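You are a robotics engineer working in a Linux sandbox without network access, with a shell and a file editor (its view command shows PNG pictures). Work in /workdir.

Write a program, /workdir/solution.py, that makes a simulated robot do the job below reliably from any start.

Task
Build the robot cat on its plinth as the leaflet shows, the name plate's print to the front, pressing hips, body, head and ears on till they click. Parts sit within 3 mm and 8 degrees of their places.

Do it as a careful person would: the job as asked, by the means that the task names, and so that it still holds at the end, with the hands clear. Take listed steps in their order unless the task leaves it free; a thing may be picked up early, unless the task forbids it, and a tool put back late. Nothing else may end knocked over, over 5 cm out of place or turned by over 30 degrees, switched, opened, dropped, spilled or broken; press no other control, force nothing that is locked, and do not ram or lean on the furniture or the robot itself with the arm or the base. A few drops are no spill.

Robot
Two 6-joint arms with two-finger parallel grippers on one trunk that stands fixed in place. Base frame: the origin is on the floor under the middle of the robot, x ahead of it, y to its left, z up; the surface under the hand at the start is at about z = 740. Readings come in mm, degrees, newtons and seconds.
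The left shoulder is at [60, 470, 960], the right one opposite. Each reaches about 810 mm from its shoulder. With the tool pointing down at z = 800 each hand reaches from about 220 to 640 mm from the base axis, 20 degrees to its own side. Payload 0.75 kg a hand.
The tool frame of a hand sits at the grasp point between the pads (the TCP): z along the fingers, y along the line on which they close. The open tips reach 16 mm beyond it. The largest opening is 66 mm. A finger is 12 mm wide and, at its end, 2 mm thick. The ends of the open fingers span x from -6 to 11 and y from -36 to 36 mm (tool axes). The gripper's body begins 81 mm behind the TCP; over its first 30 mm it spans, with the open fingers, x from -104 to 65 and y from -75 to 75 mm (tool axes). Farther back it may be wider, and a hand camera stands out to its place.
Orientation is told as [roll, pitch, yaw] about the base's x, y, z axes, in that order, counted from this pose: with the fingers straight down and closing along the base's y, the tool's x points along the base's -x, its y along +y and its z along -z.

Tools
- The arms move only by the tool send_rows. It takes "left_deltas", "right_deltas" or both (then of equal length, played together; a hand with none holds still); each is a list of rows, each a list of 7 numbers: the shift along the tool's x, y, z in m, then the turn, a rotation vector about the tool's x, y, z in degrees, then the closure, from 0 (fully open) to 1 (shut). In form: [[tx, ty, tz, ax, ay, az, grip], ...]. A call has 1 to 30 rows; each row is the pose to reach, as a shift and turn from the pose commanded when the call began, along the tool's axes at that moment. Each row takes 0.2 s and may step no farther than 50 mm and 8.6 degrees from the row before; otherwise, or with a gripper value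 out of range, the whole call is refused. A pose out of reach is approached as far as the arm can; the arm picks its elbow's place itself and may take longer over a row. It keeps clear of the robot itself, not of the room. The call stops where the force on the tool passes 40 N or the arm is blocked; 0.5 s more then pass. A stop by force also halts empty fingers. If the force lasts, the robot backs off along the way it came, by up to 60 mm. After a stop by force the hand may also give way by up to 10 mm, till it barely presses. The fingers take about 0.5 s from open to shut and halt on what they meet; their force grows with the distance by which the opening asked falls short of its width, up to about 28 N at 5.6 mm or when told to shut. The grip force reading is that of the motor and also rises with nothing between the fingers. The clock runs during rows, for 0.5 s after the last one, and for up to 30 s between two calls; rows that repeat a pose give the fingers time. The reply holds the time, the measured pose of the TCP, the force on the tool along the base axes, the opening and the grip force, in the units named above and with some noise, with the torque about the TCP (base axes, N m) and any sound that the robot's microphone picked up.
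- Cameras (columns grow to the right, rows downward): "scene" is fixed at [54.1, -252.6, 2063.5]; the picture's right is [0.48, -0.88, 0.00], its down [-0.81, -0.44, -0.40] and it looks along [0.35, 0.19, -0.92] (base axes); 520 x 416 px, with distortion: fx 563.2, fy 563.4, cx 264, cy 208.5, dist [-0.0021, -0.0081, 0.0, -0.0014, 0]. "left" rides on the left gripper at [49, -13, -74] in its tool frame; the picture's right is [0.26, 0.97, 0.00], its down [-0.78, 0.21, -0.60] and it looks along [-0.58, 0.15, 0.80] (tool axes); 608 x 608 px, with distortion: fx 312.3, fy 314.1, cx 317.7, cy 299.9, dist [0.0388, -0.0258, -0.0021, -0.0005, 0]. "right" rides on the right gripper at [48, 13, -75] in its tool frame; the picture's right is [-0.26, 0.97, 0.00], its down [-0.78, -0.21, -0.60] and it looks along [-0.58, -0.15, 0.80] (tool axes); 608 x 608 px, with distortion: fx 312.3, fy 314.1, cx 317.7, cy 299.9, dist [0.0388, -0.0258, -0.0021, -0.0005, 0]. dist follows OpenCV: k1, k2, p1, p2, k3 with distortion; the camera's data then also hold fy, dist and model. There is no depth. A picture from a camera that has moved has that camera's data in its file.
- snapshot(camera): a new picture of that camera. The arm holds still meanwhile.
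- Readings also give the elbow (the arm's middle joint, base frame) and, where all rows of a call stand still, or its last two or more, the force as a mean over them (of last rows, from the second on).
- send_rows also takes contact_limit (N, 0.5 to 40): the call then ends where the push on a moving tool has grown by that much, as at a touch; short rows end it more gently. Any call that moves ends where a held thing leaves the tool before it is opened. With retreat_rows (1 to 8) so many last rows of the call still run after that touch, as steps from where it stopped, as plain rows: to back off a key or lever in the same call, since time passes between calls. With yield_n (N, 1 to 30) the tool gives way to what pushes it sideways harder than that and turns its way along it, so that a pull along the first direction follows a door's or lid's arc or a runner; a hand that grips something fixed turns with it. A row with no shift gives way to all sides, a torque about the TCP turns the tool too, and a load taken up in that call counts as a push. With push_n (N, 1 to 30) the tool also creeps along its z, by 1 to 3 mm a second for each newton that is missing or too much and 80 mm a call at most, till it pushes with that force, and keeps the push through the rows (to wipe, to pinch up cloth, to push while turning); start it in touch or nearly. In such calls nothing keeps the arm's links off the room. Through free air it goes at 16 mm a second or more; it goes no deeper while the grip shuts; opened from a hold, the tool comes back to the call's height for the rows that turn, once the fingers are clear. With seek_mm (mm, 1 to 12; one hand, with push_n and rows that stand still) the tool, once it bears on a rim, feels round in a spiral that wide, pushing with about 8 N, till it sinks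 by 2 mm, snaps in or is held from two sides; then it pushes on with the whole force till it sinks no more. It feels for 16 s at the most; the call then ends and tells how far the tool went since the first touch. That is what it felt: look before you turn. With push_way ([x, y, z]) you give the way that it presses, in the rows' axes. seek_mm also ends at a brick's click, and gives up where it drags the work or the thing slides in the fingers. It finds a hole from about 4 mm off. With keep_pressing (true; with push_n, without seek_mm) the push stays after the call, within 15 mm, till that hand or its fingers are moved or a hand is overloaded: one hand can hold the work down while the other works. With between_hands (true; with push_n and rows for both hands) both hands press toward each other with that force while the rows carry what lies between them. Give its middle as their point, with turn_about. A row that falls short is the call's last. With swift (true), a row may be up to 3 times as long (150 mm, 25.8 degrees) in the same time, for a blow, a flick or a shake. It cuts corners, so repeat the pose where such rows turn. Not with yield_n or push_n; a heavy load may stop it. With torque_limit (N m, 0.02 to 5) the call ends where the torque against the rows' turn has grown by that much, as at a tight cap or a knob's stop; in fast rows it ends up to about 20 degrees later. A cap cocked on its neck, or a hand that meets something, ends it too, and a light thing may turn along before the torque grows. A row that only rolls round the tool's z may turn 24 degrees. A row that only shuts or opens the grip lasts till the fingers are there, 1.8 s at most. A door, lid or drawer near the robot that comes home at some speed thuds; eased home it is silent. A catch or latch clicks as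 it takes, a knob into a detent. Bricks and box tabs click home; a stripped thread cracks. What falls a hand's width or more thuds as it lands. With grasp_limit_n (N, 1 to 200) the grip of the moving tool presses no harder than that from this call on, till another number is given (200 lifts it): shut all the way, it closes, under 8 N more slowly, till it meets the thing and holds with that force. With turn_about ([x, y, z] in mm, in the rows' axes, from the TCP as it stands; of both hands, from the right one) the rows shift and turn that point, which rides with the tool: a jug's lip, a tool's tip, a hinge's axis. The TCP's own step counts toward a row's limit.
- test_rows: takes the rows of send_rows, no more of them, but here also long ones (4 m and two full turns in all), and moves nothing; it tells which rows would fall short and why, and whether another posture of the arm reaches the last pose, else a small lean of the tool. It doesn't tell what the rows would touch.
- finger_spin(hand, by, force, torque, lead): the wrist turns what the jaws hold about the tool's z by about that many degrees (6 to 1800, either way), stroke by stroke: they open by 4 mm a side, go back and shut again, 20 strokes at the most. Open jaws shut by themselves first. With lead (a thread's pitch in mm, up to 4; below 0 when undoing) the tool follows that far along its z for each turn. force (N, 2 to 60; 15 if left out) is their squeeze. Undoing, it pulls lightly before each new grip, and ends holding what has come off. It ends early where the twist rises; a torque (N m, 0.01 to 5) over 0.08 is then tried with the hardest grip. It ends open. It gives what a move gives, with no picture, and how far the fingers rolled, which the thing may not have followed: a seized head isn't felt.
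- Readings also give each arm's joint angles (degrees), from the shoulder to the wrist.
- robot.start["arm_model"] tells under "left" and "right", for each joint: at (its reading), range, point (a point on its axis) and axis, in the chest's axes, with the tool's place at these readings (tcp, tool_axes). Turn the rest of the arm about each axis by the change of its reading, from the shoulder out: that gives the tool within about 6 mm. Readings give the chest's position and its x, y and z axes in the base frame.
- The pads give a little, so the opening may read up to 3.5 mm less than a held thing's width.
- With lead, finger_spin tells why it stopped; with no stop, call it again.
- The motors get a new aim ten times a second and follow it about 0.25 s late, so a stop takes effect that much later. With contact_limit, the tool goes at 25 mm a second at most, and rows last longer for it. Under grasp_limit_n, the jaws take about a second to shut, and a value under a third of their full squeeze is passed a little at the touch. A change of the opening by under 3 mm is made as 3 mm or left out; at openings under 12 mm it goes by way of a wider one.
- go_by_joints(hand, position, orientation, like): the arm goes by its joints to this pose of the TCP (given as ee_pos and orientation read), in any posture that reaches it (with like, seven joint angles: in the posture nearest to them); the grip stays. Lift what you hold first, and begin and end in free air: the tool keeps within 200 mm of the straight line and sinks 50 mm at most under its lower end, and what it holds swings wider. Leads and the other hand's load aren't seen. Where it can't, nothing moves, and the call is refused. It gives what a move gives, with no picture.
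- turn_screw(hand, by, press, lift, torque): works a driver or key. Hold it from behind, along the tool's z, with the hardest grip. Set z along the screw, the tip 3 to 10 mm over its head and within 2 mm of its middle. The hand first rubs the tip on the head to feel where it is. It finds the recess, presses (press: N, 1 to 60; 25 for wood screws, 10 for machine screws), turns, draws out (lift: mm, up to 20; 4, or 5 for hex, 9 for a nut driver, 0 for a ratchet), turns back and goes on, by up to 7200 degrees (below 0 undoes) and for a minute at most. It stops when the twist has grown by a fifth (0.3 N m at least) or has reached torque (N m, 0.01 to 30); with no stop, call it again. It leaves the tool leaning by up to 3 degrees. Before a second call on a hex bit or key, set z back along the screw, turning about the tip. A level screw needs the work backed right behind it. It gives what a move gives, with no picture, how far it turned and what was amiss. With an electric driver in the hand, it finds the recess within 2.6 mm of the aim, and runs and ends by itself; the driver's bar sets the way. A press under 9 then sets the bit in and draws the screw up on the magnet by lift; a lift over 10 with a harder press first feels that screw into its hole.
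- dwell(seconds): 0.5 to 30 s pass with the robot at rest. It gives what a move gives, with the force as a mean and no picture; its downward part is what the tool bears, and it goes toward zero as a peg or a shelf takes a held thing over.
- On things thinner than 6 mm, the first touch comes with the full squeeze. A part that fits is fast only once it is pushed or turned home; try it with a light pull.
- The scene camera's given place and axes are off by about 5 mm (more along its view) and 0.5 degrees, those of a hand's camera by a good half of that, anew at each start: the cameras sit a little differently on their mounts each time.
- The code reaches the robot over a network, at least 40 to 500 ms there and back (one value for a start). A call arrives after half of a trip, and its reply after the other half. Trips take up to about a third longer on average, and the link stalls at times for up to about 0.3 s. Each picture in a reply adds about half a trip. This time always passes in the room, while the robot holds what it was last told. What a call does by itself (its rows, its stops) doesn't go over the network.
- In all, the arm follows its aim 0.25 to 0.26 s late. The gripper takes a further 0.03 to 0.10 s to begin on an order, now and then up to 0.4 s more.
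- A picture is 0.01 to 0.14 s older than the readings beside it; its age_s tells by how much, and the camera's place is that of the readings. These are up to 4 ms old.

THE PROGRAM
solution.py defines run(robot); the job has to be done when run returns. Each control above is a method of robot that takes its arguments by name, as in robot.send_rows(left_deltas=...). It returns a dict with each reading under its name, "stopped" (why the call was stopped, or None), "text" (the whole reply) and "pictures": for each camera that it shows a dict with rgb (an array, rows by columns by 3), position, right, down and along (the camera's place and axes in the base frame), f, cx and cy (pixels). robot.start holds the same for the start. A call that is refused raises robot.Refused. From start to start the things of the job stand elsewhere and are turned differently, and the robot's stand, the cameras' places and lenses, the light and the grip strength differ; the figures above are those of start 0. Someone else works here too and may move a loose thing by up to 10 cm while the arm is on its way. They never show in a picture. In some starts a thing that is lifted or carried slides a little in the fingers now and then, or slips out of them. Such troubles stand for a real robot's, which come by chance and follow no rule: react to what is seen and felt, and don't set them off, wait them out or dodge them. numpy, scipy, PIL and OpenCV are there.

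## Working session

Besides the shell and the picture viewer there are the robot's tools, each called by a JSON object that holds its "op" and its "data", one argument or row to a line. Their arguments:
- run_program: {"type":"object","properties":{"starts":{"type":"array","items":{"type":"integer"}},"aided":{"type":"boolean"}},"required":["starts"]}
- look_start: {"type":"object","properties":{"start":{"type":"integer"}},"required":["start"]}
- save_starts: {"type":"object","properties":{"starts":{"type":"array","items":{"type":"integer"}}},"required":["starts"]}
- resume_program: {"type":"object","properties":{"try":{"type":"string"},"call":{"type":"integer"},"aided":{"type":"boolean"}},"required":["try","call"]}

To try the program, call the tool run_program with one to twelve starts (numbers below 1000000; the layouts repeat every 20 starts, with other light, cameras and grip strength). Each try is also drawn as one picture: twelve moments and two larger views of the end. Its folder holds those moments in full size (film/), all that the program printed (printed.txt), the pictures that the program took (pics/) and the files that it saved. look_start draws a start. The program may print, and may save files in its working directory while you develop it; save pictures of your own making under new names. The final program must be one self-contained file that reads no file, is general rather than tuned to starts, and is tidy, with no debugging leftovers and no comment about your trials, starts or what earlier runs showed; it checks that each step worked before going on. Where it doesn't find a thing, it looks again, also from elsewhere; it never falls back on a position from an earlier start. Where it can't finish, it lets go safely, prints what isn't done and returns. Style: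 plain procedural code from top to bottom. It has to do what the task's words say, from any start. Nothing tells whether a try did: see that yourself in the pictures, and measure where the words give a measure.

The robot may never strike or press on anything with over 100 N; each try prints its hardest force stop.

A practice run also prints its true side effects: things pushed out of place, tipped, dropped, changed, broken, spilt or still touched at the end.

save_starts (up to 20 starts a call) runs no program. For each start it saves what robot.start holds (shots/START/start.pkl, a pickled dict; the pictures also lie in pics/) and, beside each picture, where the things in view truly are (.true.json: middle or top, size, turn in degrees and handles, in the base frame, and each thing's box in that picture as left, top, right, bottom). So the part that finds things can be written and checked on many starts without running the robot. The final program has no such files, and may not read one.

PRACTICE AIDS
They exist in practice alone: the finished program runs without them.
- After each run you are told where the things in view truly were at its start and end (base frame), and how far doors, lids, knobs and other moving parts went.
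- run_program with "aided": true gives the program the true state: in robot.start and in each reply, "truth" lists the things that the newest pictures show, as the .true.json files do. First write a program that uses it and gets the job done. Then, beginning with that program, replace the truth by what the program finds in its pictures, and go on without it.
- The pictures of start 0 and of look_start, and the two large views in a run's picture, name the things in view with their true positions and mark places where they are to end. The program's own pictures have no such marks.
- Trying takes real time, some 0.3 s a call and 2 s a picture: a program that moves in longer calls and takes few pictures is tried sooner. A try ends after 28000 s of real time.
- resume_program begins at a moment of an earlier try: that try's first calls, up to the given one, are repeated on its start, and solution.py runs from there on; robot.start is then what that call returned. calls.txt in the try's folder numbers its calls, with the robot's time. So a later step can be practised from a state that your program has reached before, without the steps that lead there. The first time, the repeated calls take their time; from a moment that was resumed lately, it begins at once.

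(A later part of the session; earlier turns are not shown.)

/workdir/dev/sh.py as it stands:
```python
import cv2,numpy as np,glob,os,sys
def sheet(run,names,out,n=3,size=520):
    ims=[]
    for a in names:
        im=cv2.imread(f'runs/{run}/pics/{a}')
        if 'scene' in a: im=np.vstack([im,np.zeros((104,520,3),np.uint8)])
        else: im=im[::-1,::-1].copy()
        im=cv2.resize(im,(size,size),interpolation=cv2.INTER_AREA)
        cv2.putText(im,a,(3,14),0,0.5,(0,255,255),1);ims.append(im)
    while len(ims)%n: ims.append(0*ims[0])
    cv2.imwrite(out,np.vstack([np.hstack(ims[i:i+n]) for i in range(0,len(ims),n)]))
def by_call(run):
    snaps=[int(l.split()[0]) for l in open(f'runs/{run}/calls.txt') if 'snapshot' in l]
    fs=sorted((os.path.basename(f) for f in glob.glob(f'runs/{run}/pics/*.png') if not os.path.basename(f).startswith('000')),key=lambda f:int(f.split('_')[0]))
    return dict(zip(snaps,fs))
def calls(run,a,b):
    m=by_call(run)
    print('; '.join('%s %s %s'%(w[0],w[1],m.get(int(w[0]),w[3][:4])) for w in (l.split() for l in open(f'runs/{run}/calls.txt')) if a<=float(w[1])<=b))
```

```bash
cd /workdir && python - <<'EOF'
exec(open('dev/sh.py').read())
sheet('021_start1032',['339_scene.png','340_left.png','352_scene.png'],'view/q1.png',3,480)
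sheet('021_start1036',['092_scene.png','093_right.png','105_scene.png'],'view/q2.png',3,480)
sheet('021_start1039',['455_scene.png','456_right.png','467_scene.png'],'view/q3.png',3,480)
cv2.imwrite('view/q.png',np.vstack([cv2.imread(f'view/q{i}.png')[:] for i in (1,2,3)]))
EOF
grep -l "slipped" runs/*/printed.txt | while read f; do echo $f $(grep -h "slipped" $f | head -3 | cut -c1-70); done
```

```text
runs/012_start21/printed.txt Setback: the ear has slipped out of the fingers Setback: the body has slipped out of the fingers
runs/012_start49/printed.txt Setback: the boot has slipped out of the fingers The hands are not clear: the boot has slipped out of the fingers
runs/012_start50/printed.txt Setback: the arm has slipped out of the fingers
runs/012_start51/printed.txt Setback: the ear has slipped out of the fingers Setback: the tail has slipped out of the fingers
runs/012_start53/printed.txt Setback: the leg has slipped out of the fingers Setback: the body has slipped out of the fingers
runs/012_start54/printed.txt Setback: the leg has slipped out of the fingers Setback: the boot has slipped out of the fingers Setback: the collar has slipped out of the fingers
runs/012_start55/printed.txt Setback: the collar has slipped out of the fingers Setback: the head has slipped out of the fingers Setback: the ear has slipped out of the fingers
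runs/012_start56/printed.txt Setback: the leg has slipped out of the fingers Setback: the hips has slipped out of the fingers
runs/012_start7/printed.txt Setback: the boot has slipped out of the fingers Setback: the arm has slipped out of the fingers
runs/014_start67/printed.txt Setback: the head has slipped out of the fingers
runs/017_start80/printed.txt Setback: the body has slipped out of the fingers Setback: the body has slipped out of the fingers
runs/017_start83/printed.txt Setback: the boot has slipped out of the fingers Setback: the body has slipped out of the fingers Setback: the body has slipped out of the fingers
runs/017_start84/printed.txt Setback: the boot has slipped out of the fingers Setback: the hips has slipped out of the fingers Setback: the head has slipped out of the fingers
runs/017_start85/printed.txt Setback: the boot has slipped out of the fingers Setback: the boot has slipped out of the fingers Setback: the collar has slipped out of the fingers
runs/017_start86/printed.txt Setback: the ear has slipped out of the fingers Setback: the boot has slipped out of the fingers
runs/017_start88/printed.txt Setback: the boot has slipped out of the fingers Setback: the tail has slipped out of the fingers Setback: the head has slipped out of the fingers
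runs/017_start90/printed.txt Setback: the boot has slipped out of the fingers Setback: the boot has slipped out of the fingers Setback: the boot has slipped out of the fingers
runs/017_start92/printed.txt Setback: the leg has slipped out of the fingers Setback: the arm has slipped out of the fingers Setback: the ear has slipped out of the fingers
runs/017_start95/printed.txt Setback: the body has slipped out of the fingers Setback: the arm has slipped out of the fingers Setback: the collar has slipped out of the fingers
runs/017_start98/printed.txt Setback: the boot has slipped out of the fingers Setback: the leg has slipped out of the fingers Setback: the head has slipped out of the fingers
runs/018_start1009/printed.txt Setback: the head has slipped out of the fingers Setback: the head has slipped out of the fingers
runs/019_start1012/printed.txt Setback: the body has slipped out of the fingers
runs/019_start1018/printed.txt Setback: the head has slipped out of the fingers
runs/021_start1032/printed.txt Setback: the body has slipped out of the fingers
runs/021_start1039/printed.txt Setback: the head has slipped out of the fingers
```

View /workdir/view/q.png

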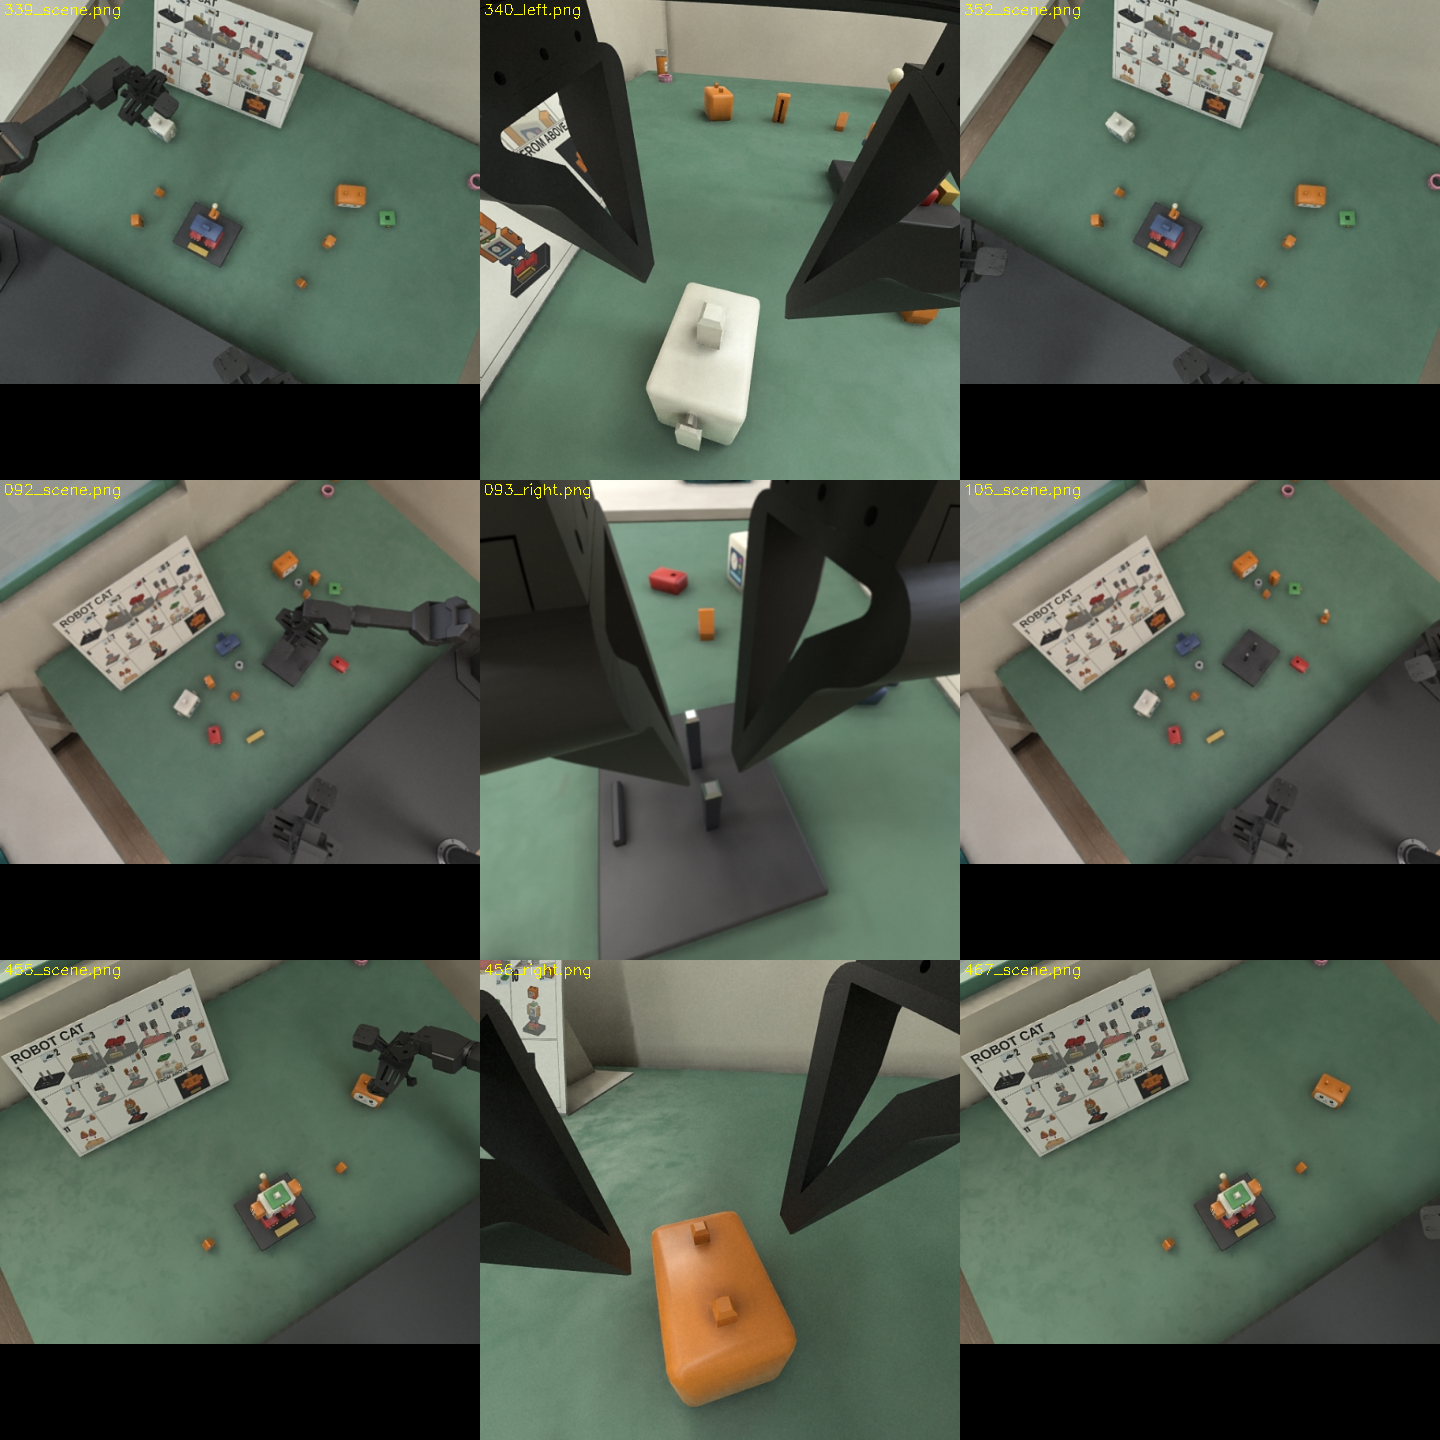

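{"op": "run_program", "data": {
  "starts": [1052,1072]
}}

```text
start 1052: the program ran to its end; ended at 960 s after 518 calls; force stops 0; side effects: none; picture: runs/022_start1052/film.png
truly, at the start (base frame, mm): weighted plinth middle [620.0, -99.0, 781.0], turned -113.0 degrees; robot boot middle [413.0, 22.0, 751.0], turned -61.0 degrees; ribbed leg middle [530.0, 31.0, 753.0], turned -65.0 degrees; robot arm middle [440.0, 86.0, 768.0], turned 62.0 degrees; robot boot middle [455.0, -237.0, 751.0], turned -61.0 degrees; ribbed leg middle [456.0, -105.0, 753.0], turned -53.0 degrees; robot arm middle [520.0, -305.0, 768.0], turned -96.0 degrees; cat tail middle [438.0, -388.0, 774.0], turned -34.0 degrees; bell collar middle [657.0, -427.0, 745.0], turned -62.0 degrees; name plate middle [478.0, 211.0, 749.0], turned -112.0 degrees; hip block middle [663.0, 140.0, 758.0], turned -86.0 degrees; robot body middle [596.0, 260.0, 783.0], turned -96.0 degrees; cat head middle [663.0, -304.0, 771.0], turned -68.0 degrees; cat ear middle [427.0, 175.0, 757.0], turned -89.0 degrees; cat ear middle [389.0, -291.0, 757.0], turned -102.0 degrees
truly, at the end (base frame, mm): weighted plinth middle [387.0, -5.0, 781.0], turned -91.0 degrees; robot boot middle [385.0, 16.0, 773.0], turned -90.0 degrees; ribbed leg middle [395.0, 17.0, 797.0], turned -59.0 degrees; robot arm middle [395.0, 39.0, 862.0], turned 89.0 degrees; robot boot middle [384.0, -27.0, 773.0], turned -91.0 degrees; ribbed leg middle [395.0, -28.0, 797.0], turned -45.0 degrees; robot arm middle [394.0, -50.0, 862.0], turned -91.0 degrees; cat tail middle [438.0, -6.0, 852.0], turned -90.0 degrees; bell collar middle [390.0, -5.0, 899.0], turned -91.0 degrees; name plate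 middle [338.0, -5.0, 771.0], turned -90.0 degrees; hip block middle [410.0, -6.0, 828.0], turned -91.0 degrees; robot body middle [395.0, -5.0, 875.0], turned -91.0 degrees; cat head middle [395.0, -6.0, 936.0], turned -91.0 degrees; cat ear middle [395.0, 14.0, 976.0], turned -91.0 degrees; cat ear middle [395.0, -26.0, 975.0], turned -91.0 degrees
The cat is built.

start 1072: the program ran to its end; ended at 1160 s after 654 calls; force stops 0; side effects: none; picture: runs/022_start1072/film.png
truly, at the start (base frame, mm): weighted plinth middle [620.0, -99.0, 781.0], turned -113.0 degrees; robot boot middle [413.0, 22.0, 751.0], turned -61.0 degrees; ribbed leg middle [530.0, 31.0, 753.0], turned -65.0 degrees; robot arm middle [440.0, 86.0, 768.0], turned 62.0 degrees; robot boot middle [455.0, -237.0, 751.0], turned -61.0 degrees; ribbed leg middle [456.0, -105.0, 753.0], turned -53.0 degrees; robot arm middle [520.0, -305.0, 768.0], turned -96.0 degrees; cat tail middle [438.0, -388.0, 774.0], turned -34.0 degrees; bell collar middle [657.0, -427.0, 745.0], turned -62.0 degrees; name plate middle [478.0, 211.0, 749.0], turned -112.0 degrees; hip block middle [663.0, 140.0, 758.0], turned -86.0 degrees; robot body middle [596.0, 260.0, 783.0], turned -96.0 degrees; cat head middle [663.0, -304.0, 771.0], turned -68.0 degrees; cat ear middle [427.0, 175.0, 757.0], turned -89.0 degrees; cat ear middle [389.0, -291.0, 757.0], turned -102.0 degrees
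truly, at the end (base frame, mm): weighted plinth middle [389.0, -8.0, 781.0], turned -91.0 degrees; robot boot middle [387.0, 15.0, 773.0], turned -91.0 degrees; ribbed leg middle [398.0, 14.0, 797.0], turned -61.0 degrees; robot arm middle [398.0, 37.0, 862.0], turned 88.0 degrees; robot boot middle [386.0, -30.0, 773.0], turned -91.0 degrees; ribbed leg middle [396.0, -30.0, 797.0], turned -31.0 degrees; robot arm middle [395.0, -52.0, 862.0], turned -92.0 degrees; cat tail middle [440.0, -9.0, 852.0], turned -91.0 degrees; bell collar middle [393.0, -8.0, 899.0], turned -92.0 degrees; name plate middle [340.0, -7.0, 771.0], turned -92.0 degrees; hip block middle [412.0, -8.0, 828.0], turned -92.0 degrees; robot body middle [397.0, -8.0, 875.0], turned -92.0 degrees; cat head middle [397.0, -8.0, 936.0], turned -91.0 degrees; cat ear middle [398.0, 12.0, 976.0], turned -91.0 degrees; cat ear middle [397.0, -28.0, 975.0], turned -91.0 degrees
Setback: the plate is not where it was
Setback: the hips has slipped out of the fingers
Setback: the body has slid in the fingers
The cat is built.
```

```bash
cd /workdir && for d in runs/020_* runs/021_* runs/022_*; do cmp -s solution.py $d/solution.py || echo "differs: $d"; done; echo compared; grep -nE "DEBUG|MARK|truth|open\(|pickle|imwrite|imread|trial" solution.py; grep -nE "^(import|from) " solution.py; python -c "compile(open('solution.py').read(),'s','exec');print('compiles')"; for d in runs/020_* runs/021_* runs/022_*; do echo "$(basename $d): $(tr '\n' '|' < $d/printed.txt)"; done
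python - <<'EOF'
exec(open('dev/sh.py').read())
run='022_start1072'
ts=[float(l.split()[1]) for l in open(f'runs/{run}/calls.txt') if 'go_by' in l][2:]
print(ts);last=-99
for t in ts:
    if t-last>30: calls(run,t-25,t+15)
    last=t
EOF
```

```text
compared
10:from the front, y to the back, z up. Its pose is None while its place is unknown,
13:import itertools
14:import time
16:import cv2
17:import numpy as np
18:from scipy.spatial import ConvexHull
compiles
020_start1020: The cat is built.|
020_start1021: The cat is built.|
020_start1022: The cat is built.|
020_start1023: The cat is built.|
020_start1024: The cat is built.|
020_start1025: Setback: the boot is not where it was|The cat is built.|
020_start1026: The cat is built.|
020_start1027: The cat is built.|
020_start1028: While pressing, the right arm was stopped short|The cat is built.|
020_start1029: The cat is built.|
021_start1030: While pressing, the left arm was stopped short|The cat is built.|
021_start1031: The cat is built.|
021_start1032: Setback: the body has slipped out of the fingers|The cat is built.|
021_start1033: The cat is built.|
021_start1034: The cat is built.|
021_start1035: The cat is built.|
021_start1036: Setback: the fingers do not get round the plinth|The cat is built.|
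021_start1037: The cat is built.|
021_start1038: Setback: the leg is not where it was|The cat is built.|
021_start1039: Setback: the leg is not where it was|Setback: the head has slipped out of the fingers|The cat is built.|
022_start1052: The cat is built.|
022_start1072: Setback: the plate is not where it was|Setback: the hips has slipped out of the fingers|Setback: the body has slid in the fingers|The cat is built.|
[310.1, 315.0, 589.0, 595.9, 601.3, 785.0, 789.3]
154 285.9 send; 155 287.8 send; 156 288.9 send; 157 290.4 send; 158 292.8 send; 159 294.3 send; 160 295.9 send; 161 297.8 send; 162 298.2 189_right.png; 163 302.4 send; 164 304.0 send; 165 308.0 send; 166 308.5 194_scene.png; 167 309.0 195_left.png; 168 310.1 go_b; 169 314.0 send; 170 315.0 go_b; 171 315.4 199_scene.png; 172 317.9 send; 173 320.2 send; 174 320.6 202_left.png; 175 323.7 send; 176 324.1 204_left.png
308 564.2 send; 309 566.0 send; 310 566.4 345_right.png; 311 572.7 send; 312 574.1 send; 313 578.7 send; 314 579.2 350_scene.png; 315 579.6 351_left.png; 316 581.7 send; 317 582.9 send; 318 584.0 send; 319 585.5 send; 320 588.1 send; 321 589.0 go_b; 322 590.6 send; 323 593.3 send; 324 594.9 send; 325 595.9 go_b; 326 600.4 send; 327 601.3 go_b; 328 601.8 364_scene.png
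412 760.8 send; 413 762.3 send; 414 764.2 send; 415 764.6 455_left.png; 416 768.9 send; 417 769.3 457_left.png; 418 770.5 send; 419 774.8 send; 420 775.2 460_left.png; 421 776.9 send; 422 778.2 send; 423 779.7 send; 424 781.7 send; 425 783.4 send; 426 783.9 466_left.png; 427 785.0 go_b; 428 788.4 send; 429 789.3 go_b; 430 789.7 470_scene.png; 431 792.2 send; 432 794.4 send; 433 794.9 473_left.png; 434 798.0 send; 435 798.4 475_left.png
```

View /workdir/runs/022_start1072/film.png

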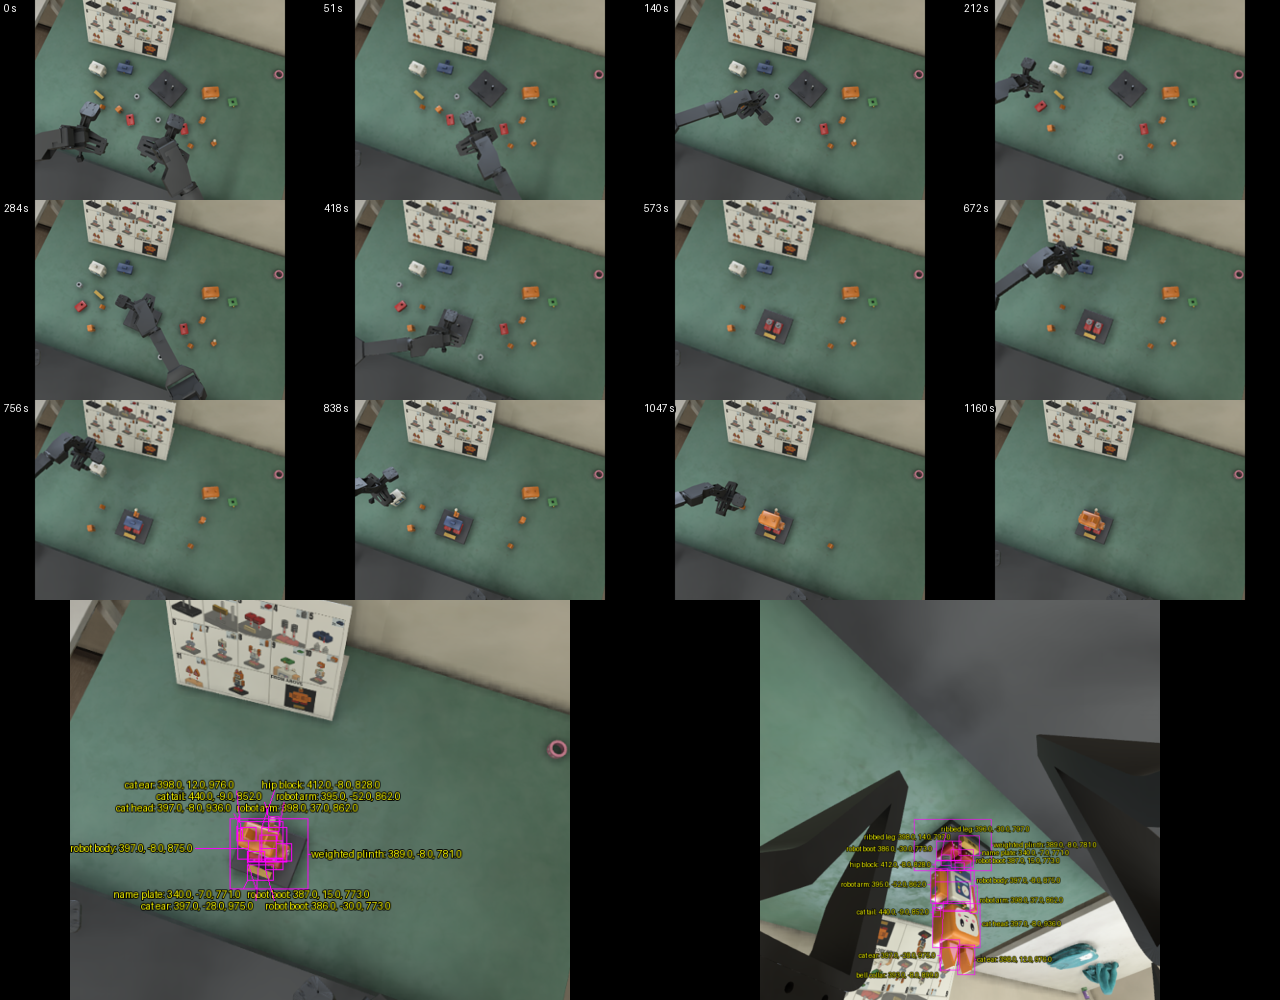

